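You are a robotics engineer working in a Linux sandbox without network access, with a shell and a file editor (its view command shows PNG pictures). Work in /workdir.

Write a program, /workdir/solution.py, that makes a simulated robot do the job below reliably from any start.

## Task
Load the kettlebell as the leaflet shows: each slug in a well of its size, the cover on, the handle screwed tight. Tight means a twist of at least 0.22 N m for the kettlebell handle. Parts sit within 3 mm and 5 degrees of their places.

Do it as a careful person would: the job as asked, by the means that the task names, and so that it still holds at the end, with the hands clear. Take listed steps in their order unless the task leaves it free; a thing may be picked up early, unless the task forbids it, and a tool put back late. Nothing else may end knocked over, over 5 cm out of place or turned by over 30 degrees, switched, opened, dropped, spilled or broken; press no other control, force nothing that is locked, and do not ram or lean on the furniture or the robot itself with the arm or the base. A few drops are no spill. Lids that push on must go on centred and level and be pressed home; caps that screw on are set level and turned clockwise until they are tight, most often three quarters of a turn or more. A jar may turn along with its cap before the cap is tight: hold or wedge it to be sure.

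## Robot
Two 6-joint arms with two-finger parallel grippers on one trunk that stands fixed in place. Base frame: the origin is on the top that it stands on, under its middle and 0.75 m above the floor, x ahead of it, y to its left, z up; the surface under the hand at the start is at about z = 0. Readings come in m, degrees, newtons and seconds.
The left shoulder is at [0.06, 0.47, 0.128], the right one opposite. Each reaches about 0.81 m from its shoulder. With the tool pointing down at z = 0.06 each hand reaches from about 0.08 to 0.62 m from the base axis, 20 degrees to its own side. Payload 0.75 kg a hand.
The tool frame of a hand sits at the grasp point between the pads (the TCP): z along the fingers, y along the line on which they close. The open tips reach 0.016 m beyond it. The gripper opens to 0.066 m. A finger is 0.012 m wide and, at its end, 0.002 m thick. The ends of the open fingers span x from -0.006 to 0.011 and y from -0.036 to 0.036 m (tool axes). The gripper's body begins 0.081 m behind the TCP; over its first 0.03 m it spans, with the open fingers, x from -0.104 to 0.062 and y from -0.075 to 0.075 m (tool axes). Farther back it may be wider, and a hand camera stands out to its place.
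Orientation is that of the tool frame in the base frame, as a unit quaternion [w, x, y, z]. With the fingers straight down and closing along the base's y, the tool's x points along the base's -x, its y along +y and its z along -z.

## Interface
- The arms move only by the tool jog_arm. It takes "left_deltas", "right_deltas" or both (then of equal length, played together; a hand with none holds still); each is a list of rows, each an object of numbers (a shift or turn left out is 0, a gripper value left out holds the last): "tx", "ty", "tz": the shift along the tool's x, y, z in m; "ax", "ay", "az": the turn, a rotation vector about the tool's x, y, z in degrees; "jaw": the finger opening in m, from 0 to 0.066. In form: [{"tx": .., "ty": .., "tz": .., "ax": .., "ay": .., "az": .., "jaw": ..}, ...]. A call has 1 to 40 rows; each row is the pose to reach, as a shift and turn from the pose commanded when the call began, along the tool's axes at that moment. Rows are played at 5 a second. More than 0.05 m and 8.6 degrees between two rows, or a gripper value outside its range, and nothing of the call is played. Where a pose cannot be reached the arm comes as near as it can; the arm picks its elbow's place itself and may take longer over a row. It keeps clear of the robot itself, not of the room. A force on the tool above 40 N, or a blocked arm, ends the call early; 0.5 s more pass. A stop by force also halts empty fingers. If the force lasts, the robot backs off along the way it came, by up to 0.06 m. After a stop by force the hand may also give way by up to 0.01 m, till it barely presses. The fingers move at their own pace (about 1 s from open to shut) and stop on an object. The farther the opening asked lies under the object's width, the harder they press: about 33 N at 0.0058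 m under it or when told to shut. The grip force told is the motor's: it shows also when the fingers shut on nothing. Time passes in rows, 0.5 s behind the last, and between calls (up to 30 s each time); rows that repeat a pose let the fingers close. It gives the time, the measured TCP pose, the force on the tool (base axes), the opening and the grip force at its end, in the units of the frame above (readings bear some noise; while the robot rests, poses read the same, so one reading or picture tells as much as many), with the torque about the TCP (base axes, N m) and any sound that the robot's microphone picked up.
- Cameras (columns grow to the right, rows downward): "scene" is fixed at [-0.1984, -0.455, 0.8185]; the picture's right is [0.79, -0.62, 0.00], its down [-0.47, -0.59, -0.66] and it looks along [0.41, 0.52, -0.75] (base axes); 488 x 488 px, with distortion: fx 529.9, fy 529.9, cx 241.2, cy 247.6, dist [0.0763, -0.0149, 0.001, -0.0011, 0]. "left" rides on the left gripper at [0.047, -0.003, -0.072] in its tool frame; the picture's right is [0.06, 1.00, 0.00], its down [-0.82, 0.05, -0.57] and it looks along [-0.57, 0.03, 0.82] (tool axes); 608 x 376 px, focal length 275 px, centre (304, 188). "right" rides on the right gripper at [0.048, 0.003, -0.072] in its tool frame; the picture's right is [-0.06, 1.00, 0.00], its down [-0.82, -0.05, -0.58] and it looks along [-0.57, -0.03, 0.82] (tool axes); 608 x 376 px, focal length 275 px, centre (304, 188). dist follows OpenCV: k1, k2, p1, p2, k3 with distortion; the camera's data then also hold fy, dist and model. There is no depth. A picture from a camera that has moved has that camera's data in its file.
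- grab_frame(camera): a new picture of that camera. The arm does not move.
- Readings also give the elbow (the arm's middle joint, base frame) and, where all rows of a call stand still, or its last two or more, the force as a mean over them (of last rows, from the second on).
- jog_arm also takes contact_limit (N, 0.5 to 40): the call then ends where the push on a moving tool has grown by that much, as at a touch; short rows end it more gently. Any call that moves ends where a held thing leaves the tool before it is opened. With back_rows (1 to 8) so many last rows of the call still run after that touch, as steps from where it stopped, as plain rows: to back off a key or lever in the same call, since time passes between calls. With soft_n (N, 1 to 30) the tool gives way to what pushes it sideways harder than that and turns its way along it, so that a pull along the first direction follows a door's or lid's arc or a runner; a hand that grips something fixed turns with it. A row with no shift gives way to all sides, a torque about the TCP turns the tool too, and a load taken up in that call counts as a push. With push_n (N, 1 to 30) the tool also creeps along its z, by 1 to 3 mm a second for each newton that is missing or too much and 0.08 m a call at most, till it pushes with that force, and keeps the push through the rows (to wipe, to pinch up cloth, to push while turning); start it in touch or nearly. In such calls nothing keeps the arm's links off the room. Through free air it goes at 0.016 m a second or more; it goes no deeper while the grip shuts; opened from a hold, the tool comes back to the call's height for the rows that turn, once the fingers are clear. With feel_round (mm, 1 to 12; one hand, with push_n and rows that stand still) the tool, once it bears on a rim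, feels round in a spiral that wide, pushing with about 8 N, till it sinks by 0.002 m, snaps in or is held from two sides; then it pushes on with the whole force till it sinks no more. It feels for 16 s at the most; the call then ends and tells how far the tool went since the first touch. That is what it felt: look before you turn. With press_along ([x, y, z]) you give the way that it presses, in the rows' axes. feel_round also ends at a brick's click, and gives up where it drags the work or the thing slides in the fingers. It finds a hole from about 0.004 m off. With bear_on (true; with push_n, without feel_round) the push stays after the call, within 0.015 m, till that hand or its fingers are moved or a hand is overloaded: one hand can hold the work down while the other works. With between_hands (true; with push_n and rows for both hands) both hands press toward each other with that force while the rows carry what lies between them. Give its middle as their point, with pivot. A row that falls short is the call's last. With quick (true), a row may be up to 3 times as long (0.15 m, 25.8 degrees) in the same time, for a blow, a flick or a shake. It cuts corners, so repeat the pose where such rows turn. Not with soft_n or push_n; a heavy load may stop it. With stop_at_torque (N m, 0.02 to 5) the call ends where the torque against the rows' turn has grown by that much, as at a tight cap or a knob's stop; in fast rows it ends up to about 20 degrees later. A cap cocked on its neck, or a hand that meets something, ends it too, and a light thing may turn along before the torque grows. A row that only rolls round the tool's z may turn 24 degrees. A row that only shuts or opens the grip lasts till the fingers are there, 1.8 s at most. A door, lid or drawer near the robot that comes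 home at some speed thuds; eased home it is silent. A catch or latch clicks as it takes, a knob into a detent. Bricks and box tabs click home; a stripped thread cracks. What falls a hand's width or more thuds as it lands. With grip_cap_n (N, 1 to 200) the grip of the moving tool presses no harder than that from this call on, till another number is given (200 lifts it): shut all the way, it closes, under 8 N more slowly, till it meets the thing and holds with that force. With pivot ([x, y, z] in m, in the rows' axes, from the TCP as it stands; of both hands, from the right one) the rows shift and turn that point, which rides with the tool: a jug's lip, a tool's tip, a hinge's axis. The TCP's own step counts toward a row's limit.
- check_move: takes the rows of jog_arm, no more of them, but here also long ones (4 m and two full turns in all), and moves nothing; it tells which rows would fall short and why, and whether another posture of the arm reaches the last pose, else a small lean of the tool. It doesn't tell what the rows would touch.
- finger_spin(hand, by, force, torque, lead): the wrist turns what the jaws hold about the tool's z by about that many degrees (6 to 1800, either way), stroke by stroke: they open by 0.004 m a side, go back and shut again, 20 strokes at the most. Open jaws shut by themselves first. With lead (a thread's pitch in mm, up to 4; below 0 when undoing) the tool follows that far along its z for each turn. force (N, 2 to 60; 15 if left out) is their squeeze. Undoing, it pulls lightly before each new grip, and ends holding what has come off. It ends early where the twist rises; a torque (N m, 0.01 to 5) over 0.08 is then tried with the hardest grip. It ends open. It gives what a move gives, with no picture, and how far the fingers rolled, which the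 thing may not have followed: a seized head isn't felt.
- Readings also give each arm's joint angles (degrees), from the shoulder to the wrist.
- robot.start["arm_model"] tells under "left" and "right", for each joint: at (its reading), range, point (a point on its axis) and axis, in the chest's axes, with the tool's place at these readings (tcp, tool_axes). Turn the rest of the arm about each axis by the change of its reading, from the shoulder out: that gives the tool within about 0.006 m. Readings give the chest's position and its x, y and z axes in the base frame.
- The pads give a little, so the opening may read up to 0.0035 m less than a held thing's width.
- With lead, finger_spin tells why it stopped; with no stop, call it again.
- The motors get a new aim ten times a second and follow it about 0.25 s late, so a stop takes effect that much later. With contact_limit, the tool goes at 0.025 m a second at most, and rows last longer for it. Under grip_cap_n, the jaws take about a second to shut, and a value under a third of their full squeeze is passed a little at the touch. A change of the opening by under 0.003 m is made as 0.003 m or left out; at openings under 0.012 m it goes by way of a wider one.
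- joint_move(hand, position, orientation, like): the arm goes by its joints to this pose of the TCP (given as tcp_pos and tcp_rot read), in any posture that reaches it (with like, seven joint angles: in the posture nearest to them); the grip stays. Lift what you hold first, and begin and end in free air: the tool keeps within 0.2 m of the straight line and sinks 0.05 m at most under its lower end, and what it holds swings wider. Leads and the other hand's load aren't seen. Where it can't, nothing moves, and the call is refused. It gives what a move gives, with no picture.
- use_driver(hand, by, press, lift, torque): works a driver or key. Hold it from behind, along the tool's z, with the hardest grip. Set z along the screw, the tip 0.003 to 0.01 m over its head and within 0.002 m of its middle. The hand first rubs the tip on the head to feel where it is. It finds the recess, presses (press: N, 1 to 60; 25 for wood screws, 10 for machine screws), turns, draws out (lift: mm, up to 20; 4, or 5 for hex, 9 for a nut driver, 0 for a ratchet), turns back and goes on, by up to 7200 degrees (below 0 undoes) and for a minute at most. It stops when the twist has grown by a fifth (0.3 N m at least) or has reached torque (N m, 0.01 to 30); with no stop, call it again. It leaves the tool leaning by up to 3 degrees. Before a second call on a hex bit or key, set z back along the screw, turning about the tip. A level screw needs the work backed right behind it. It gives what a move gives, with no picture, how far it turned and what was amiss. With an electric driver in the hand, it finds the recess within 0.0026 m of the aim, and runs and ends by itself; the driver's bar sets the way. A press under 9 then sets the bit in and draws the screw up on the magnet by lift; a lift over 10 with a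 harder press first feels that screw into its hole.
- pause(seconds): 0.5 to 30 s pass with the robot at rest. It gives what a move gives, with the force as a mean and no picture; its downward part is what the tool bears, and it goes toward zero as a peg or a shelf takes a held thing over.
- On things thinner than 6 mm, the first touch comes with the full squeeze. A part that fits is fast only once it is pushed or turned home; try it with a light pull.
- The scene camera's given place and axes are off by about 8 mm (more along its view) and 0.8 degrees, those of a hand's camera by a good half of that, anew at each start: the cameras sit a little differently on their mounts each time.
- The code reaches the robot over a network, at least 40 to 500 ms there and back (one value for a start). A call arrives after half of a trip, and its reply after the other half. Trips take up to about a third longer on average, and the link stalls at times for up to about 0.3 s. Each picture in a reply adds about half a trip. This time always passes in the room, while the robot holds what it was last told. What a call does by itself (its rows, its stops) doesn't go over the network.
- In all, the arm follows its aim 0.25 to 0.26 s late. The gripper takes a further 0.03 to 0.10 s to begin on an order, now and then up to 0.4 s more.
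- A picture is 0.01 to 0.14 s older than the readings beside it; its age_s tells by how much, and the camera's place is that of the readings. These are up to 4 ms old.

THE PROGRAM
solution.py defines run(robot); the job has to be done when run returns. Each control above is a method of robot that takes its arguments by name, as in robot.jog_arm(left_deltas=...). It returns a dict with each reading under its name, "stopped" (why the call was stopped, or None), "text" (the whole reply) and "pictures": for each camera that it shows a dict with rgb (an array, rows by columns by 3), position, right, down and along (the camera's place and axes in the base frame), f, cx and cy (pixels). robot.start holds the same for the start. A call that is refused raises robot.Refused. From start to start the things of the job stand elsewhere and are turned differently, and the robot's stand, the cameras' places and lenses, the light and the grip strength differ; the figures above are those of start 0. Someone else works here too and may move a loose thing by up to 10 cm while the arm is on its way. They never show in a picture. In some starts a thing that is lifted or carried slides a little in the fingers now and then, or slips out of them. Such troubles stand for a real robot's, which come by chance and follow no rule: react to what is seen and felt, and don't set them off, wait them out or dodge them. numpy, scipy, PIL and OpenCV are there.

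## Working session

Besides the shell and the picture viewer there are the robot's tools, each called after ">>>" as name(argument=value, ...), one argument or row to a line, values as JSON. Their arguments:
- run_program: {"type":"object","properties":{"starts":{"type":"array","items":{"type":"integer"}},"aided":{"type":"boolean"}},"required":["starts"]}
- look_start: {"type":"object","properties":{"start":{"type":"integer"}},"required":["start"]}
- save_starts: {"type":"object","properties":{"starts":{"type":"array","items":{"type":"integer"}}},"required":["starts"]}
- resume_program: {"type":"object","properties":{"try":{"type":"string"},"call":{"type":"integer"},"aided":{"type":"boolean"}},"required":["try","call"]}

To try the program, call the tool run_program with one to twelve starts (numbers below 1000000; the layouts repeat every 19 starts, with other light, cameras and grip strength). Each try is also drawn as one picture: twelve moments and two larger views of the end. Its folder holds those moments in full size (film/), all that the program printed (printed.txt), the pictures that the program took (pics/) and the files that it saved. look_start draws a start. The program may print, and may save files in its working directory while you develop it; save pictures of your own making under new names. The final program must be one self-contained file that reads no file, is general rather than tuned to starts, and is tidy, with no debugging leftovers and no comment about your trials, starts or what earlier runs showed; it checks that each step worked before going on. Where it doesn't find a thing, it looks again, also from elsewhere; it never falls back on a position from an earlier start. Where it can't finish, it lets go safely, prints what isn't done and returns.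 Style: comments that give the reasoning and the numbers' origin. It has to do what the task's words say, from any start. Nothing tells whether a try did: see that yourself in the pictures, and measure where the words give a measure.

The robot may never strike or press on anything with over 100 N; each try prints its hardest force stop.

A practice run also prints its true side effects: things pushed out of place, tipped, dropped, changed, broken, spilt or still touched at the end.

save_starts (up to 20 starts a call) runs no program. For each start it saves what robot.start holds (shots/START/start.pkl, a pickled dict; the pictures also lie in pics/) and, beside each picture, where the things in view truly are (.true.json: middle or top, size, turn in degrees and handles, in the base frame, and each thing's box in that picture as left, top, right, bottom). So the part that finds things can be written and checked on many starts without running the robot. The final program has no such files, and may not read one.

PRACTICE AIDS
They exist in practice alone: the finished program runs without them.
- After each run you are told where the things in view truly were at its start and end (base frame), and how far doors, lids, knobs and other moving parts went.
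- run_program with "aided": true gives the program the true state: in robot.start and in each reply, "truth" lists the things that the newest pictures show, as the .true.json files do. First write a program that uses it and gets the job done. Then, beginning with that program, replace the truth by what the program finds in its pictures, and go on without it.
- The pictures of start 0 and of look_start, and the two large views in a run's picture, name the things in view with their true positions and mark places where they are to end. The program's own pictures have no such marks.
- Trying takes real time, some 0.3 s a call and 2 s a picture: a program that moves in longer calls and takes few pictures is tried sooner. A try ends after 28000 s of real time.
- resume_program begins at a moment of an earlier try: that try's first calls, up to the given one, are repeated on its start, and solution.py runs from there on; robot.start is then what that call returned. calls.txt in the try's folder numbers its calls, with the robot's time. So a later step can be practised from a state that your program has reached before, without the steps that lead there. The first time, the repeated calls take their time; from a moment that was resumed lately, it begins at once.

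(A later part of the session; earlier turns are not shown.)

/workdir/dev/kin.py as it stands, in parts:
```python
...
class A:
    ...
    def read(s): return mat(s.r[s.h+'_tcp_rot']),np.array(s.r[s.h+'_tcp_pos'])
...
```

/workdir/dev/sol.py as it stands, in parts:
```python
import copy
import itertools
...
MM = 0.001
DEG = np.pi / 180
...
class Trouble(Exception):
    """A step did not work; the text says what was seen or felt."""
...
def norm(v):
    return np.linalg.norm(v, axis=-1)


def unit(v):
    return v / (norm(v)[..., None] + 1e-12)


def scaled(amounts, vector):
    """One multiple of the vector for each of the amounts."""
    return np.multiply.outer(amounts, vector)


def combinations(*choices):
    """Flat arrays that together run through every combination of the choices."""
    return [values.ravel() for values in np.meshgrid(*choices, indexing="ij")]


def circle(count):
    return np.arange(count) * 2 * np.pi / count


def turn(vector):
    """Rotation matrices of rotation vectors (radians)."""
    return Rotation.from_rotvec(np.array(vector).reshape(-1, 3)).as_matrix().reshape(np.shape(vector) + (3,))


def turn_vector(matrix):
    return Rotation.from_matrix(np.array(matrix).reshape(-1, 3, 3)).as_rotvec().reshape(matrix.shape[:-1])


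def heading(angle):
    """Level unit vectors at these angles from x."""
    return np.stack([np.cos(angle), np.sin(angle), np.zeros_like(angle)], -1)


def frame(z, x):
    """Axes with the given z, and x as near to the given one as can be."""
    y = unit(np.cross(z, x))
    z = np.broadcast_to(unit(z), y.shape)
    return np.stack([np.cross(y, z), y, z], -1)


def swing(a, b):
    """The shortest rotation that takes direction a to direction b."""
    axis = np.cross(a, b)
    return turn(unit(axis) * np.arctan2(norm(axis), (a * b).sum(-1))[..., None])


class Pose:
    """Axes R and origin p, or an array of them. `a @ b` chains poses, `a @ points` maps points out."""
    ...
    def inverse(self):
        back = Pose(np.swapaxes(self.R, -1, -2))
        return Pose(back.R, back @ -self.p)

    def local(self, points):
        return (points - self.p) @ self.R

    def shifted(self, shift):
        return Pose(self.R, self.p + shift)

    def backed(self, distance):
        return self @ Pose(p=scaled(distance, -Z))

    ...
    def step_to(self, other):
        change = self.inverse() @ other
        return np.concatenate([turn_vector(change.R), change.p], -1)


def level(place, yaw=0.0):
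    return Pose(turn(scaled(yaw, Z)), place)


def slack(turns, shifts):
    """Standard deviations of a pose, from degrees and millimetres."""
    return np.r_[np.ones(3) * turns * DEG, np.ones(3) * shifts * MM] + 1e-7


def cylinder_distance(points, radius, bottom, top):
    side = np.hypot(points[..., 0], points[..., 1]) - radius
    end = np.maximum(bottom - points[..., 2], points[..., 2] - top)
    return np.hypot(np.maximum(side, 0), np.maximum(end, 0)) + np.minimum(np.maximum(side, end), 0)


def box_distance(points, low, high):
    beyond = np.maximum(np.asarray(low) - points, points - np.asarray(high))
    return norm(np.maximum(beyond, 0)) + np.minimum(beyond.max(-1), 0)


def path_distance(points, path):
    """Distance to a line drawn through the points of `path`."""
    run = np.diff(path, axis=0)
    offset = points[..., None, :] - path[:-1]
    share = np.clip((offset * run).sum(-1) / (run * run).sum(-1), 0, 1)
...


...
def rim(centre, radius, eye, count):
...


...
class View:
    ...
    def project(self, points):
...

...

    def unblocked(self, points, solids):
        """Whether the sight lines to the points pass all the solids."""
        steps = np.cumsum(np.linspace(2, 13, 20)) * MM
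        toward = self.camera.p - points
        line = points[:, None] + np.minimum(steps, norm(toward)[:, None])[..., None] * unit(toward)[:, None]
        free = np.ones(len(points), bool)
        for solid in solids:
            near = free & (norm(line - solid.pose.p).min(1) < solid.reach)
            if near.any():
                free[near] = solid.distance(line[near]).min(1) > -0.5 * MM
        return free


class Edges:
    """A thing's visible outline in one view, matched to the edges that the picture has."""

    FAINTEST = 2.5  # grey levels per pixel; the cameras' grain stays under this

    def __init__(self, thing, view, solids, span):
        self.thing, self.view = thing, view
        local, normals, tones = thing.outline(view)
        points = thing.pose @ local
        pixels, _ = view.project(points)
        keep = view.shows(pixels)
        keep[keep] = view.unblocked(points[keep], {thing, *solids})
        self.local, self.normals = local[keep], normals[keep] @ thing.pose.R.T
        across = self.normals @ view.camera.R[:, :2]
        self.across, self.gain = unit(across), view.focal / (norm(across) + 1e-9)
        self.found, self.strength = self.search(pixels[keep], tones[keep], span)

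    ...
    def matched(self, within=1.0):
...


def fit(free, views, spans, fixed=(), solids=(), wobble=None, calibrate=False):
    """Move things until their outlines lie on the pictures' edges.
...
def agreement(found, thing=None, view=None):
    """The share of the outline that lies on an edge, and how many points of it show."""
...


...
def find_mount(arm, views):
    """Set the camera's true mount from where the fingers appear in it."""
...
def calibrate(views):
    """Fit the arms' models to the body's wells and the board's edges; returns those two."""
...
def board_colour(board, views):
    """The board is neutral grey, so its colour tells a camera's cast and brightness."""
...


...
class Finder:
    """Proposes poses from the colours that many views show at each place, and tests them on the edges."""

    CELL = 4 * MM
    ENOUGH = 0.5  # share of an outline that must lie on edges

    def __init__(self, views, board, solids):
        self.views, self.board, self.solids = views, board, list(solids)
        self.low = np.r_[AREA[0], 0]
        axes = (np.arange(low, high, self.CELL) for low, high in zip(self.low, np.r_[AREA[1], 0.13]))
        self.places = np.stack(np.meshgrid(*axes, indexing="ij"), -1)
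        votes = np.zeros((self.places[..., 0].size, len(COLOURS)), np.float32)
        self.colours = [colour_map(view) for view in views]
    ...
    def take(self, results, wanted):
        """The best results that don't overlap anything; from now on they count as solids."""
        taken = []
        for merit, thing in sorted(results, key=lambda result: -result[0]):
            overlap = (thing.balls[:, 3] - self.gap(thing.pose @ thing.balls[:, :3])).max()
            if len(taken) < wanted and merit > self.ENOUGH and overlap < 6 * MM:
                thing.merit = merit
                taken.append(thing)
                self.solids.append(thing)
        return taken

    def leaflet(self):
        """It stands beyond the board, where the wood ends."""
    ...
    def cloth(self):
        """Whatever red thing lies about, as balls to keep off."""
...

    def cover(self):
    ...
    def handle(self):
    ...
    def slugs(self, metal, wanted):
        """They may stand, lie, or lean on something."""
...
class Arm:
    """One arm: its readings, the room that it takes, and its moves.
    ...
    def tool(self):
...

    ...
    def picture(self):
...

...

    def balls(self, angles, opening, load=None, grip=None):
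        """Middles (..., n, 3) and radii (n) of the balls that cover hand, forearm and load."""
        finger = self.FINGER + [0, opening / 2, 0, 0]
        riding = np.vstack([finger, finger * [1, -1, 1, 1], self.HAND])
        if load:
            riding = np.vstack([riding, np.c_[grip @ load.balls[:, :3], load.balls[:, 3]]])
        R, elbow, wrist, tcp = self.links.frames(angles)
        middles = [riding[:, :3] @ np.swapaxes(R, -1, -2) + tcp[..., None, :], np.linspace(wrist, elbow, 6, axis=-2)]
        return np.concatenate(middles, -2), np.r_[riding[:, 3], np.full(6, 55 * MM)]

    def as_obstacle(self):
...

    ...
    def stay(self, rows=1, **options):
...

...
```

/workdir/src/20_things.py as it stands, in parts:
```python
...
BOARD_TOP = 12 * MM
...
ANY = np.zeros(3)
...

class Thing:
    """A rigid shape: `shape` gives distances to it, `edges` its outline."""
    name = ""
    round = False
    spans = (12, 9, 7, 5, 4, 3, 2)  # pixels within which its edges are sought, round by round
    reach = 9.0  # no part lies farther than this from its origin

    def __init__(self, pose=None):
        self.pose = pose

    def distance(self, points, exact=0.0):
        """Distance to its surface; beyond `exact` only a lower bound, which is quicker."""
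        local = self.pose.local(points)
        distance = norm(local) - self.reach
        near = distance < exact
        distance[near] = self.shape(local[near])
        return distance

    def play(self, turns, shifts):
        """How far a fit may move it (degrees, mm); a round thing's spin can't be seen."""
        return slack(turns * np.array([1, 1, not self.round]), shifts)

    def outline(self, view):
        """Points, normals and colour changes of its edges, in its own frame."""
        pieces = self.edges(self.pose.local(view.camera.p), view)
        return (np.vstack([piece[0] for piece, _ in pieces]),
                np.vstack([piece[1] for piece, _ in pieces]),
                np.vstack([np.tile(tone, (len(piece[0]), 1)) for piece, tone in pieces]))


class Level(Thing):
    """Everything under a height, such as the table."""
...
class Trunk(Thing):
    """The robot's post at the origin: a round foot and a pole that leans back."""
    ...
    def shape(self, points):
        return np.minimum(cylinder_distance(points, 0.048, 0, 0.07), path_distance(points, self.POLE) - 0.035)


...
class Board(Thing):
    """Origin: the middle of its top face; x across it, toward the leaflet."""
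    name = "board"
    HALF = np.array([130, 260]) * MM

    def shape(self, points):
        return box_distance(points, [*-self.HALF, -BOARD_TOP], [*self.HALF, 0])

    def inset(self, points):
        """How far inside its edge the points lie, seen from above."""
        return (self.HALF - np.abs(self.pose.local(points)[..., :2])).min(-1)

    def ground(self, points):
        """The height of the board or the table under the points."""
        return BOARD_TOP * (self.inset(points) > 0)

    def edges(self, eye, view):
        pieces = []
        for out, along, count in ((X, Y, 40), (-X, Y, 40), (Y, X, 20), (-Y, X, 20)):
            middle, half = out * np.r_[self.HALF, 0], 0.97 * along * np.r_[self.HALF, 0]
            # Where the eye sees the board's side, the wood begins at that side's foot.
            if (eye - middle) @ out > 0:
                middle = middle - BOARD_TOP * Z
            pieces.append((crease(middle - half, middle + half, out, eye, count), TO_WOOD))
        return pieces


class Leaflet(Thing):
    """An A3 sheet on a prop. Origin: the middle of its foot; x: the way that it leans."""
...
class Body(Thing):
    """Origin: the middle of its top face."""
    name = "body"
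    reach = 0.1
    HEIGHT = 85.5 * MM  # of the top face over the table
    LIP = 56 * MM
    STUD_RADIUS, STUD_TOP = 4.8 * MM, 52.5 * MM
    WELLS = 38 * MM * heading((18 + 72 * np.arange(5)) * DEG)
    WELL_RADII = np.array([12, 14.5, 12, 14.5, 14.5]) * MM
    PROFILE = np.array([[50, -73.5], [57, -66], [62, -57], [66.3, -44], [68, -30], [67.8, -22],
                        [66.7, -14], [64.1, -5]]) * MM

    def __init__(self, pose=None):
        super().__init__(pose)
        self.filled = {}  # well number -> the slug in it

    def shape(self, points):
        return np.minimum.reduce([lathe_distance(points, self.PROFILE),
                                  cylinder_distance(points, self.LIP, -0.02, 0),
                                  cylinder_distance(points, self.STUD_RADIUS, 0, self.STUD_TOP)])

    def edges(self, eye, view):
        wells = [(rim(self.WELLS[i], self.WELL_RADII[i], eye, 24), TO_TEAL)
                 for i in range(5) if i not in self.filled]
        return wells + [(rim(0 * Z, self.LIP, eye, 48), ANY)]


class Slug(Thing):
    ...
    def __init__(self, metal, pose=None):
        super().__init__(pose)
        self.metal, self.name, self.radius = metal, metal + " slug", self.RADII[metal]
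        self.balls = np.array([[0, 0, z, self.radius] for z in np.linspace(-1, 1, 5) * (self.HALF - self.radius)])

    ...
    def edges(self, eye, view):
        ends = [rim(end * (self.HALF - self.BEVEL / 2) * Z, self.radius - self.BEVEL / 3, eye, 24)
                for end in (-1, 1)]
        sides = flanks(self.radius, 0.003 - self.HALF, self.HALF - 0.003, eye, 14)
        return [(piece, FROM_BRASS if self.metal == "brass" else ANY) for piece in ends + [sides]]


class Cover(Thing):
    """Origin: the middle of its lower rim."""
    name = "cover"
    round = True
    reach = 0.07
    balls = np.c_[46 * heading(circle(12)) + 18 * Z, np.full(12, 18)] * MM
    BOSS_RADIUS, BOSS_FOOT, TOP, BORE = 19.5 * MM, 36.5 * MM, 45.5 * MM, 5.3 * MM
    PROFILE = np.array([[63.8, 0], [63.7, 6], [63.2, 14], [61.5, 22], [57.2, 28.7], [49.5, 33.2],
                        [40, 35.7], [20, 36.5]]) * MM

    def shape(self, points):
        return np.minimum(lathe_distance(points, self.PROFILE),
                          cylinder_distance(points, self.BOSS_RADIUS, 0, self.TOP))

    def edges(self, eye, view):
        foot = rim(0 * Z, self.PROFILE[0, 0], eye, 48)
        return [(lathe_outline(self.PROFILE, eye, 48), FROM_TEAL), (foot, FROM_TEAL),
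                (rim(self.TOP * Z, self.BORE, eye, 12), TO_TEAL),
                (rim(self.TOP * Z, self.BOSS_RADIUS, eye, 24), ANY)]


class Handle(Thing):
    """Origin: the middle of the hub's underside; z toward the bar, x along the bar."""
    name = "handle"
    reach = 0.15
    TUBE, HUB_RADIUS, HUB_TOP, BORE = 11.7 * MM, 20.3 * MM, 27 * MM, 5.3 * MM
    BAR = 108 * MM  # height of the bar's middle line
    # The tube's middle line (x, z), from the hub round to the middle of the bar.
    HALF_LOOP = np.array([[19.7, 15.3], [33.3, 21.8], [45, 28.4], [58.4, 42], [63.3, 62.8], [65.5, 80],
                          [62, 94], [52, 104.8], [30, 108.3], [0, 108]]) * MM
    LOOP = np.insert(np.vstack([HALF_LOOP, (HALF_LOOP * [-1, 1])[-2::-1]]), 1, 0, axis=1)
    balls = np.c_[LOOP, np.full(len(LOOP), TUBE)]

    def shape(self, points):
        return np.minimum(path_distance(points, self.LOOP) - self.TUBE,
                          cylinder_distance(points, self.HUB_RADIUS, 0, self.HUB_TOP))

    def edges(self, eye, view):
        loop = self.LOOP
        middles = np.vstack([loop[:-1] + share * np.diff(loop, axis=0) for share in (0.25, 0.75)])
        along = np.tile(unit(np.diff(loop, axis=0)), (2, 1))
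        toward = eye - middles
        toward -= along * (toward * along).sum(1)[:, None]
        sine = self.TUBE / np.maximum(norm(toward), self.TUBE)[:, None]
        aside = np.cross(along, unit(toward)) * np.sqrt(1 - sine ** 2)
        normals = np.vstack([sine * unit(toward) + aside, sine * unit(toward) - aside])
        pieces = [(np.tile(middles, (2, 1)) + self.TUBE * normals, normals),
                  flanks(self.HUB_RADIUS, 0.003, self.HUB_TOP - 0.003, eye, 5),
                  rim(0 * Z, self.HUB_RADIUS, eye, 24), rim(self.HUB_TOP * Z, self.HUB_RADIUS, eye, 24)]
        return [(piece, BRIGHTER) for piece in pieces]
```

```bash
cd /workdir && python3 - <<'E'
p='src/55_parts.py'; s=open(p).read()
s=s.replace("ENOUGH = 0.5 ","ENOUGH = 0.42 ").replace("thing.merit = merit\n","thing.merit = merit  # dev\n")
open(p,'w').write(s)
p='src/20_things.py'; s=open(p).read()
s=s.replace('''class Thing:''','''def grips_at(point, spin, lean, roll=0.0, depth=8 * MM):
    """Tool poses that hold this point of a thing `depth` behind the fingertips.

    From straight above, the hand leans about its closing line (camera side
    down), rolls about the line across that, and spins about the thing's z.
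    """
    axes = turn(scaled(spin, Z)) @ turn(scaled(roll, X)) @ turn(scaled(np.pi - lean, Y))
    return Pose(axes, point) @ Pose(p=[-2 * MM, 0, depth - 16 * MM])  # the tips' middle is at x = 2 mm


class Thing:''')
s=s.replace('''        return np.minimum(cylinder_distance(points, 0.048, 0, 0.07), path_distance(points, self.POLE) - 0.035)''','''        return np.minimum(cylinder_distance(points, 0.048, 0, 0.07), path_distance(points, self.POLE) - 0.035)''')
s=s.replace('''    HALF = np.array([130, 260]) * MM
''','''    HALF = np.array([130, 260]) * MM
    PEG = np.array([70, -165, 0]) * MM  # the handle's rest
''').replace('''        return box_distance(points, [*-self.HALF, -BOARD_TOP], [*self.HALF, 0])
''','''        return np.minimum(box_distance(points, [*-self.HALF, -BOARD_TOP], [*self.HALF, 0]),
                          cylinder_distance(points - self.PEG, 5 * MM, 0, 10 * MM))
''')
s=s.replace('''        self.balls = np.array([[0, 0, z''','''        self.width = 2 * self.radius
        self.balls = np.array([[0, 0, z''')
s=s.replace('''for piece in ends + [sides]]
''','''for piece in ends + [sides]]

    def alike(self):
        """Turns that leave it as it is, but for a spin: a slug may be put on either end."""
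        return Pose(turn(scaled([0, np.pi] if self.pose.tilt > 70 * DEG else [0], X)))

    def fitting_grips(self):
        """By its top, which stays out of the well; leaning so that the camera sees its side."""
        spin, lean = combinations(circle(24), np.array([0, 10, 20, 30, 40]) * DEG)
        return grips_at((self.HALF - 9 * MM) * Z, spin, lean), np.abs(lean - 15 * DEG)

    def moving_grips(self):
        """Near its middle, where its weight can't turn it."""
        spin, lean = combinations(circle(24), np.arange(-70, 91, 10) * DEG)
        return grips_at(3 * MM * Z, spin, lean, depth=6 * MM), 0.3 * np.abs(lean)
''')
s=s.replace('''                (rim(self.TOP * Z, self.BOSS_RADIUS, eye, 24), ANY)]
''','''                (rim(self.TOP * Z, self.BOSS_RADIUS, eye, 24), ANY)]

    def fitting_grips(self):
        """By the boss, the only part that fits between the fingers; the tips reach its foot."""
        spin, lean = combinations(circle(24), np.array([-8, 0, 8, 16, 24]) * DEG)
        return grips_at((self.BOSS_FOOT + 4 * MM) * Z, spin, lean, depth=3 * MM), 3 * np.abs(lean)

    moving_grips = fitting_grips
''').replace('''    PROFILE = np.array([[63.8''','''    width = 2 * BOSS_RADIUS
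    PROFILE = np.array([[63.8''')
s=s.replace('''    balls = np.c_[LOOP''','''    width = 2 * TUBE
    balls = np.c_[LOOP''')
s+='''
    def fitting_grips(self):
        """By the middle of the bar, over the hub."""
        spin, lean, roll = combinations([0, np.pi], np.arange(-24, 25, 6) * DEG, np.arange(-30, 31, 6) * DEG)
        return grips_at(self.BAR * Z, spin, lean, roll, depth=14 * MM), 2 * np.hypot(lean, roll)

    def moving_grips(self):
        """By the middle of the bar, from the side."""
        spin, lean, side, roll = combinations([0, np.pi], np.arange(-30, 31, 10) * DEG, [1, -1],
                                              np.arange(55, 101, 5) * DEG)
        return grips_at(self.BAR * Z, spin, lean, side * roll), np.abs(lean) + roll
'''
s=s.replace('''    def outline(self, view):''','''    def alike(self):
        return Pose()[None]

    def outline(self, view):''')
s=s.replace('''    round = False
''','''    round = False
    foot = 0.0  # how far its origin is over what it stands on
''').replace('''    BEVEL = ''','''    foot = HALF
    BEVEL = ''')
s=s.replace('''    WELLS = 38''','''    DEPTH = 55 * MM  # of the wells
    SHOULDER = -5 * MM  # where the cover's rim comes to rest
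    WELLS = 38''')
open(p,'w').write(s)
E
cat > src/70_bench.py <<'E'


# ---------------------------------------------------------------- looking, picking and putting

Transfer = collections.namedtuple("Transfer", "arm alike grip opening goal yaw")


class Bench:
    """Both arms and what is known to be on the table."""

    # Joint angles from which a hand's camera covers its half and the middle. They keep
    # 45 mm off anything that may stand there, and vary the wrist enough to calibrate it.
    SURVEY = np.array([[15, -20, 105, 0, 90, -90], [45, 0, 85, 0, 105, -150], [85, 25, 55, -35, 90, -95],
                       [25, -5, 100, 15, 90, -75], [15, -35, 120, 40, 110, 0], [55, -30, 130, 40, 55, 25],
                       [75, -5, 100, 15, 50, 85], [45, 15, 70, 30, 75, 150]]) * DEG
    BACK = 65 * MM  # an empty hand comes and goes this far along its fingers
    LIFT = 50 * MM

    def __init__(self, robot):
        self.arms = [Arm(robot, side) for side in ("left", "right")]
        # Until the table has been seen, keep out of wherever parts or the leaflet could be.
        self.fixtures = [Level(0.14), Trunk(Pose()), Leaflet(Pose(p=0.36 * X), half_width=0.5)]
        self.body = self.board = None
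        self.loose = []
        self.fitted = {}  # part -> its pose on the body

    def solids(self, *without):
        things = [*self.fixtures, *self.loose, *self.fitted] + ([self.body] if self.body else [])
        return [thing for thing in things if thing not in without]

    def other(self, arm):
        return self.arms[arm is self.arms[0]]

    def travel(self, arm, angles):
        arm.travel(angles, self.solids(arm.load) + [self.other(arm).as_obstacle()])

    def park(self, *arms):
        for arm in sorted(arms or self.arms, key=lambda arm: arm.q[0]):
            if np.abs(arm.angles - Arm.PARKED).max() > 5 * DEG:
                self.travel(arm, Arm.PARKED)

    # ---- looking

    def survey(self, wanted):
        """Look over the whole table; find the body and the wanted parts (name -> count)."""
        views = []
        for arm in self.arms:
            self.park(self.other(arm))
            arm.open()
            for angles in self.SURVEY:
                self.travel(arm, angles)
                views.append(arm.picture())
        if self.body is None:
            for arm in self.arms:
                find_mount(arm, [view for view in views if view.arm is arm])
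            self.body, self.board, _ = calibrate(views)
            for arm in self.arms:
                arm.grey = board_colour(self.board, [view for view in views if view.arm is arm])
        fixtures = [Level(0), Trunk(Pose()), self.board]
        finder = Finder(views, self.board, [*fixtures, self.body, *self.fitted])
        self.fixtures = [*fixtures, finder.leaflet(), *finder.cloth()]
        self.loose = ((finder.cover() if wanted["cover"] else []) + (finder.handle() if wanted["handle"] else [])
                      + finder.slugs("brass", wanted["brass slug"]) + finder.slugs("steel", wanted["steel slug"]))
        log("survey", [(t.name[:3], t.pose.p, round(t.pose.tilt / DEG), t.merit) for t in self.loose])  # dev

    def viewpoint(self, arm, points, obstacles, elevation, avoid=None):
        """Angles from which the arm's camera sees the points, at about this elevation."""
        middle = points.mean(0)
        azimuth, pitch, distance, roll = combinations(circle(24), elevation + np.array([0, 10, 20, 35]) * DEG,
                                                      [0.19, 0.23, 0.28], circle(12))
        sight = -(np.cos(pitch)[:, None] * heading(azimuth) + scaled(np.sin(pitch), Z))
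        # The fingers leave the upper half of the picture free.
        gaze = arm.mount.R @ unit(np.array([0, -0.25, 1]))
        eyes = middle - distance[:, None] * sight
        poses = Pose(frame(sight, Z + 0.01 * X) @ turn(scaled(roll, Z)) @ frame(gaze, X).T, eyes) @ Pose(p=-arm.mount.p)
        angles = arm.links.angles(poses)
        cost = 3 * (pitch - elevation) + 6 * distance + 0.1 * np.abs(angles - arm.angles).sum(1)
        if avoid is not None:
            cost += 2 * (heading(azimuth) @ unit((avoid - middle) * [1, 1, 0])) ** 2
        usable = np.flatnonzero(arm.links.room(angles) > 3 * DEG)
        usable = usable[arm.gaps(angles[usable], obstacles, Arm.WIDE).min(-1) > Arm.MARGIN + 5 * MM]
        usable = usable[np.argsort(cost[usable])[:60]]
        if not len(usable):
            raise Trouble(f"the {arm.side} camera can't get a view")
        cost = cost[usable] + [4 * (1 - in_sight(eyes[i], points, obstacles).mean()) for i in usable]
        return angles[usable[cost.argmin()]]

    def refit(self, thing, views, turns, shifts, spans=(6, 4, 3, 2)):
        """Fit one thing to new pictures; returns whether it is there."""
        solids = self.solids(thing)
        share, points = agreement(fit({thing: thing.play(turns, shifts)}, views, spans, solids=solids))
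        log("refit", thing.name, share, points, thing.pose.p / MM, thing.pose.tilt / DEG)  # dev
        show(views, [thing], solids)  # dev
        return share > 0.4 and points > 8

    def follow_body(self, views):
        """Fit the body, with all that is on it, to new pictures."""
        whole = Assembly(self.body, self.fitted)
        solids = self.solids(self.body, *self.fitted)
        found = fit({whole: slack([0, 0, 2], [2, 2, 0])}, views, (6, 4, 2, 2), solids=solids, wobble=slack(0.15, 0.6))
        share, points = agreement(found)
        log("body", share, points, self.body.pose.step_to(whole.pose) / U, [v.wobble / U for v in views])  # dev
        if share < 0.4 and points > 8:
            raise Trouble("the body is not where it was")
        self.body.pose = whole.pose
        for part, place in self.fitted.items():
            part.pose = whole.pose @ place

    # ---- planning

    def plan(self, part, grips, costs, goals, goal_costs, hover):
        """The cheapest hand, grip, goal and turn about the upright for taking the part to a goal."""
        obstacles = self.solids(part)
        yaws = circle(24)
        best = (np.inf, None)
        for arm, alike in itertools.product(self.arms, part.alike()):
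            openings = np.minimum(part.width + np.array([30, 18, 9]) * MM, Arm.WIDE)
            picks = part.pose @ alike @ grips
            by_opening = [self.awkwardness(arm, picks, self.LIFT, opening, obstacles) + 0.3 * k ** 2
                          for k, opening in enumerate(openings)]
            pick_costs = costs + np.min(by_opening, axis=0)
            for g in np.argsort(pick_costs)[:40]:
                if pick_costs[g] + goal_costs.min() >= best[0]:
                    break
                puts = goals[:, None] @ level(0 * Z, yaws) @ grips[g]
                way = np.abs(arm.links.angles(puts) - arm.links.angles(picks[g])).sum(-1)
                total = (pick_costs[g] + goal_costs[:, None] + 0.1 * way
                         + self.awkwardness(arm, puts, hover, part.width + 12 * MM, obstacles))
                if total.min() < best[0]:
                    goal, yaw = np.unravel_index(total.argmin(), total.shape)
                    opening = openings[np.argmin(by_opening, axis=0)[g]]
                    best = (total.min(), Transfer(arm, alike, grips[g], opening, goal, yaws[yaw]))
        if best[1]: log("plan", part.name, best[0], best[1].arm.side, "lean", 180 - best[1].grip.tilt / DEG, best[1][3:], best[1].arm.links.angles(part.pose @ best[1].alike @ best[1].grip) / DEG)  # dev
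        return best[1]

    def awkwardness(self, arm, tools, rise, opening, obstacles):
        """A cost for each tool pose, from how near it, its approach and its lift come to limits and things."""
        stations = [tools, tools.backed(0.02), tools.backed(self.BACK), tools.shifted(rise / 2 * Z), tools.shifted(rise * Z)]
        angles = np.stack([arm.links.angles(station) for station in stations], -2)
        room = arm.links.room(angles).min(-1)
        usable = (room > 0) & (np.ptp(angles, axis=-2).max(-1) < 60 * DEG)
        cost = np.full(room.shape, np.inf)
        if usable.any():
            gaps = arm.gaps(angles[usable], obstacles, opening, bulk=6 * MM).min(-2)
            tight = (np.maximum(1 - gaps / (8 * MM), 0) ** 2).sum(-1)
            cost[usable] = np.where(gaps.min(-1) > 0, 1.5 * tight + np.maximum(1 - room[usable] / (15 * DEG), 0) ** 2, np.inf)
        return cost

    # ---- picking and putting

    def pick(self, part, transfer):
        arm = transfer.arm
        part.pose = part.pose @ transfer.alike
        self.travel(arm, arm.links.angles((part.pose @ transfer.grip).backed(self.BACK)))
        arm.open()
        # It may have been moved while the arm was on its way.
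        if not self.refit(part, [arm.picture()], 1, 1):
            raise Trouble(f"the {part.name} is not where it was")
        target = part.pose @ transfer.grip
        arm.open(transfer.opening)
        for back in (35 * MM, 18 * MM, 6 * MM, 0):
            arm.line(target.backed(back), 0.3)
        arm.settle(target, 1.5 * MM, 1.5 * MM)
        log("at grasp", target.step_to(arm.tool) / U, arm.force)  # dev
        arm.stay(jaw=0)
        log("shut", arm.opening / MM, arm.reply[arm.side + "_gripper_force"], target.step_to(arm.tool) / U)  # dev
        if abs(arm.opening - part.width) > 6 * MM:
            raise Trouble(f"the fingers missed the {part.name}")
        arm.load, arm.grip = part, arm.tool.inverse() @ part.pose
        arm.line(target.shifted(self.LIFT * Z), 0.25)
        log("lifted", arm.opening / MM, arm.force, arm.reply["stopped"])  # dev
        self.measure(arm)

    def measure(self, arm, *more_views):
        """See how the load really lies in the hand; returns the pictures."""
        if arm.opening < arm.load.width - 8 * MM:
            raise Trouble(f"the {arm.load.name} slipped out of the fingers")
        views = [arm.picture(), *more_views]
        if not self.refit(arm.load, views, 4, 3, (14, 10, 6, 4, 3, 2)):
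            raise Trouble(f"the {arm.load.name} has shifted in the fingers")
        log("  grip change", (arm.tool.inverse() @ arm.load.pose).p / MM - arm.grip.p / MM, turn_vector(swing(arm.grip.axis, arm.load.pose.axis @ arm.tool.R)) / DEG)  # dev
        arm.grip = arm.tool.inverse() @ arm.load.pose
        return views

    def release(self, arm, play):
        arm.stay(2, jaw=arm.load.width + play)
        arm.load = None
        arm.line(arm.tool.backed(self.BACK), 0.3)
E
cat >> src/20_things.py <<'E'


class Assembly(Thing):
    """The body together with the parts that are on it (part -> pose on the body)."""
    reach = 0.2

    def __init__(self, body, fitted):
        super().__init__(body.pose)
        self.parts = {body: Pose(), **fitted}

    def shape(self, points):
        return np.min([part.shape(place.local(points)) for part, place in self.parts.items()], axis=0)

    def edges(self, eye, view):
        return [((place @ points, normals @ place.R.T), tone) for part, place in self.parts.items()
                for (points, normals), tone in part.edges(place.local(eye), view)]
E
cat >> src/60_arm.py <<'E'

    def open(self, opening=WIDE):
        if abs(self.opening - opening) > 3 * MM:
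            self.stay(jaw=opening)

    def settle(self, goal, across, upright, tries=4):
        """Correct what the soft joints left, until the TCP is this near to the goal."""
        for _ in range(tries):
            miss = goal.p - self.tool.p
            if norm(miss[:2]) < across and abs(miss[2]) < upright:
                return True
            self.line(goal)
        return False

    def holding_at(self, place):
        """The tool pose that brings the load upright to this place by the least turn."""
        pose = self.load.pose
        return Pose(swing(pose.axis, Z) @ pose.R, place) @ self.grip.inverse()
E
python3 - <<'E'
p='/workdir/src/60_arm.py'; s=open(p).read()
s=s.replace('''opening, load=None, grip=None):
        """The gap to each obstacle (last axis) at these angles."""
        middles, radii = self.balls(angles, opening, load, grip)
''','''opening, load=None, grip=None, bulk=0.0):
        """The gap to each obstacle (last axis) at these angles; `bulk` pads all but the fingers."""
        middles, radii = self.balls(angles, opening, load, grip)
        radii[2 * len(self.FINGER):] += bulk
''')
open(p,'w').write(s)
p='/workdir/src/40_vision.py'; s=open(p).read()
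a=s.index('    def unblocked'); b=s.index('class Edges')
s=s[:a]+'''
def in_sight(eye, points, solids):
    """Whether the sight lines from the points to the eye pass all the solids."""
    steps = np.cumsum(np.linspace(2, 13, 20)) * MM
    toward = eye - points
    line = points[:, None] + np.minimum(steps, norm(toward)[:, None])[..., None] * unit(toward)[:, None]
    free = np.ones(len(points), bool)
    for solid in solids:
        free[free] = solid.distance(line[free]).min(1) > -0.5 * MM
    return free


'''+s[b:]
s=s.replace("view.unblocked(points[keep], {thing, *solids})","in_sight(view.camera.p, points[keep], {thing, *solids})")
open(p,'w').write(s)
E
cat > build.sh <<'E'
#!/bin/sh
# build.sh dev/sol.py : dev build (keeps "# dev" lines, adds dev/hooks.py).  build.sh : final solution.py (dev lines stripped)
cd /workdir
cat src/[0-9]*.py dev/hooks.py > dev/sol.py; python3 -m py_compile dev/sol.py
if [ -z "$1" ]; then cat src/[0-9]*.py | grep -v '# dev$' > solution.py; python3 -m py_compile solution.py; fi
E
cat > dev/hooks.py <<'E'


# ---- dev hooks: log.txt and dbg/NNN.jpg overlays in the run's folder
import os as _os, pickle as _pickle
U = np.array([DEG] * 3 + [MM] * 3)
STATE = dict(calls=0, shots=0, truth=None, time=0)
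def _fmt(x):
    if isinstance(x, (float, np.floating)): return f"{x:.3f}" if abs(x) < 0.1 else f"{x:.2f}" if abs(x) < 10 else f"{x:.1f}"
    if isinstance(x, (list, tuple, np.ndarray)): return "[" + " ".join(_fmt(y) for y in x) + "]"
    return str(x)
def log(*a):
    with open("log.txt", "a") as f: f.write(f"{STATE['calls']} " + " ".join(_fmt(x) for x in a) + "\n")
def overlay(view, things, solids, scale=2):
    im = cv2.resize((255 * (np.clip(view.rgb, 0, 255) / 255) ** 0.7).astype(np.uint8)[..., ::-1], None, fx=scale, fy=scale, interpolation=cv2.INTER_CUBIC)
    for t in things:
        e = Edges(t, view, list(things) + list(solids), 2); u, _ = view.project(t.pose @ e.local)
        for p, k in zip(u, e.matched()): cv2.circle(im, tuple(np.round((p * scale - 0.5) * 4).astype(int)), 8, (0, 255, 0) if k else (0, 0, 255), -1, cv2.LINE_AA, 2)
    return im
def show(views, things, solids=()):
    for k, v in enumerate(views):
        im = overlay(v, things, solids); cv2.putText(im, str(STATE['calls']), (5, 40), 0, 1.5, (0, 255, 255), 3)
        cv2.imwrite(f"d{STATE['calls']:04d}_{things[0].name[:2]}{k}.jpg", im, [cv2.IMWRITE_JPEG_QUALITY, 80])
def truth(*names):
    log("   truth", [(t['name'].split()[1], np.array(t['centre']) * 1000, t.get('yaw'), t.get('tilt')) for t in STATE['truth'] or [] if any(n in t['name'] for n in names)])
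class Proxy:
    def __init__(s, robot): s._r = robot; s.start = robot.start; STATE['truth'] = robot.start.get('truth')
    def __getattr__(s, name):
        def call(**k):
            r = getattr(s._r, name)(**k); STATE['calls'] += 1
            if r.get('truth'): STATE['truth'] = r['truth']
            extra = [l for l in r['text'].split('\n') if name != 'grab_frame' and not l.startswith(('left', 'right', 'chest', 'time_s'))]
            if extra: log("   >>", " | ".join(extra)[:200].replace("; the commanded pose now lies on the row's line, as far along as the tool got", ""))
            return r
        return call
E
cat > dev/x3.py <<'E'
from sol import *
def run(robot):
    B=Bench(Proxy(robot))
    B.survey({'cover':1,'handle':1,'brass slug':2,'steel slug':3})
    for metal in ('steel','steel','steel','brass','brass'):
        slug=min([t for t in B.loose if t.name==metal+' slug'],key=lambda t:norm(t.pose.p-B.body.pose.p))
        wells=[i for i in range(5) if i not in B.body.filled and abs(Body.WELL_RADII[i]-slug.radius)<1.2*MM]
        seats=Pose(p=Body.WELLS[wells]+(slug.HALF-Body.DEPTH)*Z)
        tr=B.plan(slug,*slug.fitting_grips(),(B.body.pose@seats).shifted(10*MM*Z),np.zeros(len(wells)),Body.DEPTH+15*MM)
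        arm=tr.arm; w=wells[tr.goal]
        B.park(B.other(arm))
        B.pick(slug,tr)
        over=lambda h:B.body.pose@(Body.WELLS[w]+(slug.HALF+h)*Z)
        B.travel(arm,arm.links.angles(Pose(B.body.pose.R@turn(tr.yaw*Z),over(25*MM))@tr.grip))
        arm.line(arm.holding_at(over(14*MM)),0.3)
        views=B.measure(arm); B.follow_body(views); B.refit(slug,views,2,2); arm.grip=arm.tool.inverse()@slug.pose
        show(views,[B.body,slug],B.solids())
        def foot(): return (slug.pose@(-slug.HALF*Z)-over(-slug.HALF))/MM
        for h in (8,4,4,4,4):
            arm.line(arm.holding_at(over(h*MM)),0.2); log(' foot',foot(),slug.pose.tilt/DEG,arm.force)
            if h<5 and norm(foot()[:2])<0.5: break
        arm.line(arm.holding_at(over(-10*MM)),0.1,contact_limit=5); log(' in',foot(),arm.force)
        if foot()[2]>-4:
            arm.stay(5,push_n=5,feel_round=3); log(' felt',foot(),arm.force)
        for h in (-30,-48,-56):
            arm.line(arm.holding_at(over(h*MM)),0.2,contact_limit=6); log(' down',foot(),arm.force)
        B.release(arm,12*MM); arm.open()
        B.loose.remove(slug); B.body.filled[w]=slug; slug.pose=B.body.pose@seats[tr.goal]
        B.refit(slug,[arm.picture()],0.5,np.array([0.5,0.5,5])); B.fitted[slug]=B.body.pose.inverse()@slug.pose
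        log('seated',(B.fitted[slug].p-seats[tr.goal].p)/MM); truth(metal,'body')
    B.park()
E
sed -i 's/^import copy/import collections\nimport copy/' src/10_geometry.py; ./use.sh x3
```

```text
(no output)
```

>>> run_program(
  starts=[17],
  aided=true,
)

```text
start 17: the program ran to its end; ended at 387 s after 185 calls; force stops 0; side effects: none; picture: runs/009_start17/film.png
truly, at the start (base frame, m): kettlebell body middle [0.246, -0.015, 0.075], turned -94.0 degrees; thick steel slug middle [0.17, 0.18, 0.046], turned -120.0 degrees; thin brass slug middle [0.256, 0.235, 0.046], turned -81.0 degrees; thick steel slug middle [0.324, 0.156, 0.046], turned -139.0 degrees; thick steel slug middle [0.374, -0.035, 0.046], turned -152.0 degrees; thin brass slug middle [0.407, -0.089, 0.046], turned -172.0 degrees; kettlebell cover middle [0.151, -0.182, 0.035], turned 35.0 degrees; kettlebell handle middle [0.345, -0.187, 0.074], turned -94.0 degrees; kettlebell board middle [0.286, -0.018, 0.011], turned -94.0 degrees; kettlebell leaflet middle [0.557, -0.003, 0.133], turned -98.0 degrees; red gym shorts middle [0.5, 0.458, 0.032], its own corners (two of the hem, then the upper outer ends) [[0.458, 0.471, 0.001], [0.456, 0.347, 0.002], [0.561, 0.334, 0.006], [0.598, 0.46, 0.002]], the middle of its top edge [0.521, 0.381, 0.001], 18% lying open
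truly, at the end (base frame, m): kettlebell body middle [0.25, -0.015, 0.075], turned -92.0 degrees; thick steel slug middle [0.218, -0.037, 0.07], turned -128.0 degrees; thin brass slug middle [0.263, 0.022, 0.07], turned -105.0 degrees; thick steel slug middle [0.22, 0.009, 0.07], turned -152.0 degrees; thick steel slug middle [0.288, -0.017, 0.07], turned -142.0 degrees; thin brass slug middle [0.26, -0.051, 0.07], turned -144.0 degrees; kettlebell cover middle [0.151, -0.182, 0.035], turned 35.0 degrees; kettlebell handle middle [0.345, -0.187, 0.074], turned -94.0 degrees; red gym shorts middle [0.5, 0.458, 0.032], its own corners (two of the hem, then the upper outer ends) [[0.458, 0.471, 0.001], [0.456, 0.347, 0.002], [0.561, 0.334, 0.006], [0.598, 0.46, 0.002]], the middle of its top edge [0.521, 0.381, 0.001], 18% lying open
```

```bash
cd /workdir; cat $(ls -d runs/* | tail -1)/log.txt
```

```text
34 survey [[cov [0.16 -0.18 0.012] 0 0.88] [han [0.35 -0.19 0.012] 0 0.76] [bra [0.26 0.24 0.046] 0 0.79] [bra [0.41 -0.087 0.046] 1 0.75] [ste [0.33 0.16 0.046] 0 0.84] [ste [0.17 0.18 0.045] 0 0.79] [ste [0.38 -0.032 0.045] 0 0.76]]
34 plan steel slug 0.28 right lean 10.00 [0.058 0 1.83] [50.7 38.6 61.1 9.36 77.1 -71.2]
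36 refit steel slug 0.77 64 [378.1 -33.8 43.2] 1.36
45 at grasp [-0.20 0.25 -0.050 0.40 0.039 2.89] [5.90 6.30 -0.20]
46 shut 27.3 32.5 [-0.038 0.28 0.035 0.21 -0.14 2.59]
47 lifted 27.3 [1.00 1.40 -6.50] None
48 refit steel slug 0.82 45 [377.2 -35.7 90.6] 1.54
48   grip change [0.60 0.12 -3.00] [-0.36 -1.89 0.060]
51 refit steel slug 0.89 45 [286.8 -15.6 136.0] 0.39
51   grip change [0.29 -0.43 0.088] [0.10 0.012 -0.014]
51 body 0.91 93 [0.000 0.000 0.002 1.54 0.22 -0.000] [[-0.12 -0.040 0.023 -0.26 -0.095 -1.07]]
51 refit steel slug 0.89 45 [286.8 -15.5 137.0] 0.27
52  foot [-2.25 -0.47 3.06] 0.20 [3.90 6.30 -1.80]
53  foot [-1.42 -0.57 3.06] 0.20 [0.80 1.30 -5.00]
54  foot [0.44 0.34 5.81] 0.18 [-1.90 -2.50 -6.90]
55  foot [0.95 0.14 5.91] 0.18 [1.20 3.20 -2.80]
56  foot [1.04 -0.19 4.32] 0.17 [2.70 4.80 -0.60]
57    >> stopped in row 6 (right hand): the force on the tool changed by as much as was asked
57  in [0.13 0.32 -2.99] [0.90 1.20 -3.00]
58    >> the right tool went since the first touch: [0.0043, 0.0027, -0.0034]
58  felt [4.61 3.09 -42.7] [4.00 -5.00 14.7]
59    >> stopped in row 3 (right hand): the force on the tool changed by as much as was asked
59  down [4.70 2.76 -42.7] [-0.70 2.10 0.70]
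60    >> stopped in row 2 (right hand): the force on the tool changed by as much as was asked
60  down [4.17 2.47 -42.0] [-3.00 -6.30 -4.40]
61    >> stopped in row 2 (right hand): the force on the tool changed by as much as was asked
61  down [3.97 2.41 -42.4] [-2.30 -3.40 -3.50]
65 refit steel slug 0.17 30 [288.1 -17.2 65.5] 0.18
65 seated [-0.18 0.19 0.96]
65    truth [[body [250.0 -14.0 75.0] -92.0 0] [steel [170.0 180.0 46.0] -120.0 0] [steel [324.0 156.0 46.0] -139.0 0] [steel [288.0 -16.0 70.0] -142.0 0]]
65 plan steel slug 0.35 left lean 10.00 [0.058 0 1.31] [51.0 10.1 107.2 -4.54 53.4 23.4]
68 refit steel slug 0.75 64 [326.4 160.1 45.9] 0.26
77 at grasp [-0.25 -0.011 0.14 -0.35 0.62 2.25] [3.30 -4.10 -1.50]
78 shut 26.8 32.9 [-0.22 0.100 0.14 -0.36 0.40 2.25]
79 lifted 26.8 [0.000 0.000 -6.50] None
80 refit steel slug 0.91 45 [325.1 161.6 91.3] 2.96
80   grip change [-1.24 0.68 0.76] [0.39 1.88 -0.060]
83 refit steel slug 0.87 46 [221.3 9.16 127.8] 0.71
83   grip change [0.24 -0.35 0.84] [0.23 0.10 -0.046]
83 body 0.51 78 [0.000 -0.000 1.27 -2.75 1.70 0.000] [[0.037 0.036 0.013 -0.051 -0.28 0.11]]
83 refit steel slug 0.87 46 [221.1 8.91 127.6] 0.73
84  foot [-0.34 -0.20 2.77] 0.26 [2.50 -8.90 -2.90]
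85  foot [0.44 0.96 2.57] 0.098 [2.50 -8.70 -2.60]
86  foot [0.54 0.66 2.47] 0.099 [0.90 -3.20 -4.70]
87  foot [0.34 0.56 2.47] 0.098 [0.50 -2.60 -5.80]
88  foot [0.92 -0.32 3.37] 0.26 [0.60 -1.40 -6.10]
89    >> stopped in row 3 (left hand): the force on the tool changed by as much as was asked
89  in [-0.39 -2.00 0.55] [0.30 -3.40 -1.70]
90    >> the left tool went since the first touch: [0.0028, -0.0029, -0.0175] | stopped in row 5 (left hand): it sank and bears again, or is held from two sides; the commanded pose is now the measured one
90  felt [4.64 -5.07 -21.8] [0.30 0.80 2.20]
91    >> stopped in row 1 (left hand): the force on the tool changed by as much as was asked
91  down [4.64 -5.07 -21.8] [0.40 -0.60 2.30]
92    >> stopped in row 1 (left hand): the force on the tool changed by as much as was asked
92  down [4.58 -5.10 -22.2] [-0.30 2.30 2.80]
93    >> stopped in row 2 (left hand): the force on the tool changed by as much as was asked
93  down [4.24 -4.59 -22.2] [-0.40 3.30 -5.70]
97 refit steel slug 0.88 32 [222.5 12.3 69.0] 0.79
97 seated [-1.39 0.56 4.49]
97    truth [[body [250.0 -14.0 75.0] -92.0 0] [steel [170.0 180.0 46.0] -120.0 0] [steel [219.0 10.0 70.0] -151.0 0] [steel [288.0 -16.0 70.0] -142.0 0]]
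97 plan steel slug 0.47 left lean 10.00 [0.058 0 1.57] [63.3 -5.16 126.7 10.5 53.2 -62.7]
99 refit steel slug 0.83 64 [173.4 182.3 46.4] 0.052
104 at grasp [0.18 0.14 -0.39 -0.93 0.41 0.77] [0.000 0.20 2.70]
105 shut 27.3 32.9 [0.11 -0.44 -0.44 -1.42 -0.37 2.00]
106 lifted 27.3 [-0.40 -0.60 -6.80] None
107 refit steel slug 0.96 47 [174.1 186.7 91.4] 0.64
107   grip change [0.36 -0.20 -1.68] [-0.35 -0.64 0.067]
110 refit steel slug 0.94 47 [219.4 -34.1 129.1] 0.16
110   grip change [-0.043 -0.27 1.43] [0.12 0.022 -0.021]
110 body 0.65 60 [0.000 0.000 1.65 -0.80 1.23 -0.000] [[-0.032 -0.071 0.015 -0.30 -0.061 -0.98]]
110 refit steel slug 0.94 47 [219.3 -34.3 130.0] 0.24
111  foot [-2.49 1.03 3.20] 0.82 [-2.00 5.90 -3.60]
112  foot [0.13 1.29 3.10] 0.61 [1.70 -2.90 -0.80]
113  foot [0.54 0.56 -0.31] 0.48 [1.80 -6.30 -1.60]
114  foot [0.22 0.88 -2.11] 0.49 [2.00 -4.90 -2.90]
115  foot [0.39 0.56 -2.01] 0.39 [4.10 -9.10 -0.60]
116  in [-0.29 1.38 -11.4] [2.80 -9.00 -2.40]
117  down [-0.21 0.44 -31.6] [3.10 -7.30 -1.70]
118  down [0.23 0.55 -45.2] [1.30 -3.40 -2.00]
119    >> stopped in row 3 (left hand): the force on the tool changed by as much as was asked
119  down [0.027 0.12 -46.2] [-1.10 3.50 -1.40]
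123 refit steel slug 0.81 32 [222.5 -33.6 67.9] 0.43
123 seated [-0.28 0.34 3.42]
123    truth [[body [250.0 -14.0 75.0] -92.0 0] [steel [218.0 -36.0 70.0] -128.0 0] [steel [219.0 10.0 70.0] -151.0 0] [steel [288.0 -16.0 70.0] -142.0 0]]
123 plan brass slug 0.46 right lean 0.000 [0.053 0 2.09] [47.4 35.7 65.6 -0.38 78.4 152.5]
126 refit brass slug 0.81 64 [411.0 -87.2 46.0] 0.32
135 at grasp [-0.016 -0.30 -0.35 0.16 -0.83 4.30] [-0.40 -0.40 -3.20]
136 shut 22.1 33.4 [0.39 -0.28 -0.33 0.22 -1.67 2.44]
137 lifted 22.1 [0.60 0.40 -5.40] None
138 refit brass slug 0.86 42 [410.6 -89.9 89.8] 0.48
138   grip change [-2.20 -1.63 0.60] [0.004 0.36 -0.002]
141 refit brass slug 0.90 41 [263.4 -48.2 144.9] 1.95
141   grip change [0.75 -0.053 -1.47] [-0.33 -2.13 0.018]
141 body 0.54 101 [0.000 0.000 -1.20 1.94 -0.23 -0.000] [[0.028 -0.077 -0.005 0.16 0.073 -0.26]]
141 refit brass slug 0.88 41 [263.4 -48.1 145.1] 1.96
142  foot [-1.81 -0.33 6.58] 0.39 [-0.60 1.80 0.40]
143  foot [-0.81 -0.88 1.40] 0.27 [1.10 1.10 -0.30]
144  foot [0.96 -0.58 2.14] 0.050 [-3.70 -5.00 -3.70]
145  foot [0.95 -0.36 4.24] 0.049 [-2.50 -4.30 -4.40]
146  foot [0.96 -0.46 4.24] 0.049 [0.40 -0.20 -2.40]
147  in [-0.096 -0.49 -8.92] [0.70 0.30 0.20]
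148  down [0.053 -0.024 -30.4] [0.50 1.40 0.000]
149    >> stopped in row 4 (right hand): the force on the tool changed by as much as was asked
149  down [0.14 0.15 -46.1] [0.40 -0.10 -4.00]
150    >> stopped in row 2 (right hand): the force on the tool changed by as much as was asked
150  down [0.21 0.012 -46.1] [0.50 1.00 0.30]
154 refit brass slug 0.72 32 [263.4 -49.5 69.9] 0.49
154 seated [-0.63 -0.15 5.36]
154    truth [[body [250.0 -14.0 75.0] -92.0 0] [brass [256.0 235.0 46.0] -81.0 0] [brass [260.0 -50.0 70.0] -144.0 0]]
154 plan brass slug 0.45 left lean 10.00 [0.053 0 1.31] [43.9 -5.19 126.5 10.8 54.5 -67.0]
157 refit brass slug 0.91 65 [259.0 237.3 45.8] 0.14
164 at grasp [0.077 -0.086 -0.30 -0.81 -0.50 1.66] [-0.30 -0.70 -1.50]
165 shut 22.1 32.9 [0.077 -0.086 -0.30 -0.78 -0.41 1.65]
166 lifted 22.1 [1.80 -0.70 -6.40] None
167 refit brass slug 0.89 44 [259.8 240.5 92.9] 0.88
167   grip change [-0.37 -0.069 -1.01] [-0.066 0.013 0.012]
170 refit brass slug 0.87 46 [263.7 19.1 132.6] 2.53
170   grip change [-1.19 -0.40 2.74] [0.055 2.51 -0.019]
170 body 0.59 99 [-0.000 0.000 -0.98 -0.71 0.24 0.000] [[-0.056 0.025 0.005 0.021 0.012 0.49]]
170 refit brass slug 0.91 46 [263.7 19.1 132.2] 2.61
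171  foot [-0.70 0.36 -4.06] 1.16 [4.20 -7.60 -0.90]
172  foot [-0.26 0.58 2.15] 0.25 [4.20 -7.40 -1.30]
173  foot [-0.16 0.58 2.25] 0.25 [2.80 -5.40 -3.40]
174  foot [-0.41 -0.48 4.05] 0.24 [2.30 -2.80 -4.30]
175  foot [1.61 0.41 3.56] 0.36 [1.30 -1.00 -4.70]
176    >> stopped in row 2 (left hand): the force on the tool changed by as much as was asked
176  in [1.40 0.97 -2.14] [2.70 -4.00 -0.10]
177    >> the left tool went since the first touch: [0.0004, -0.0011, -0.0058] | stopped in row 5 (left hand): it sank and bears again, or is held from two sides; the commanded pose is now the measured one
177  felt [-2.30 -5.45 -29.4] [0.40 -1.10 0.50]
178  down [-2.23 -3.25 -29.1] [-3.80 3.70 -2.80]
179  down [-1.20 -2.37 -47.1] [-2.50 -2.80 1.20]
180    >> stopped in row 2 (left hand): the force on the tool changed by as much as was asked
180  down [-1.25 -2.07 -48.6] [1.50 -1.20 6.70]
184 refit brass slug 0.72 32 [266.5 23.2 67.6] 0.40
184 seated [-0.60 0.021 3.07]
184    truth [[body [250.0 -15.0 75.0] -92.0 0] [brass [263.0 22.0 70.0] -105.0 0] [brass [260.0 -51.0 70.0] -144.0 0]]
```

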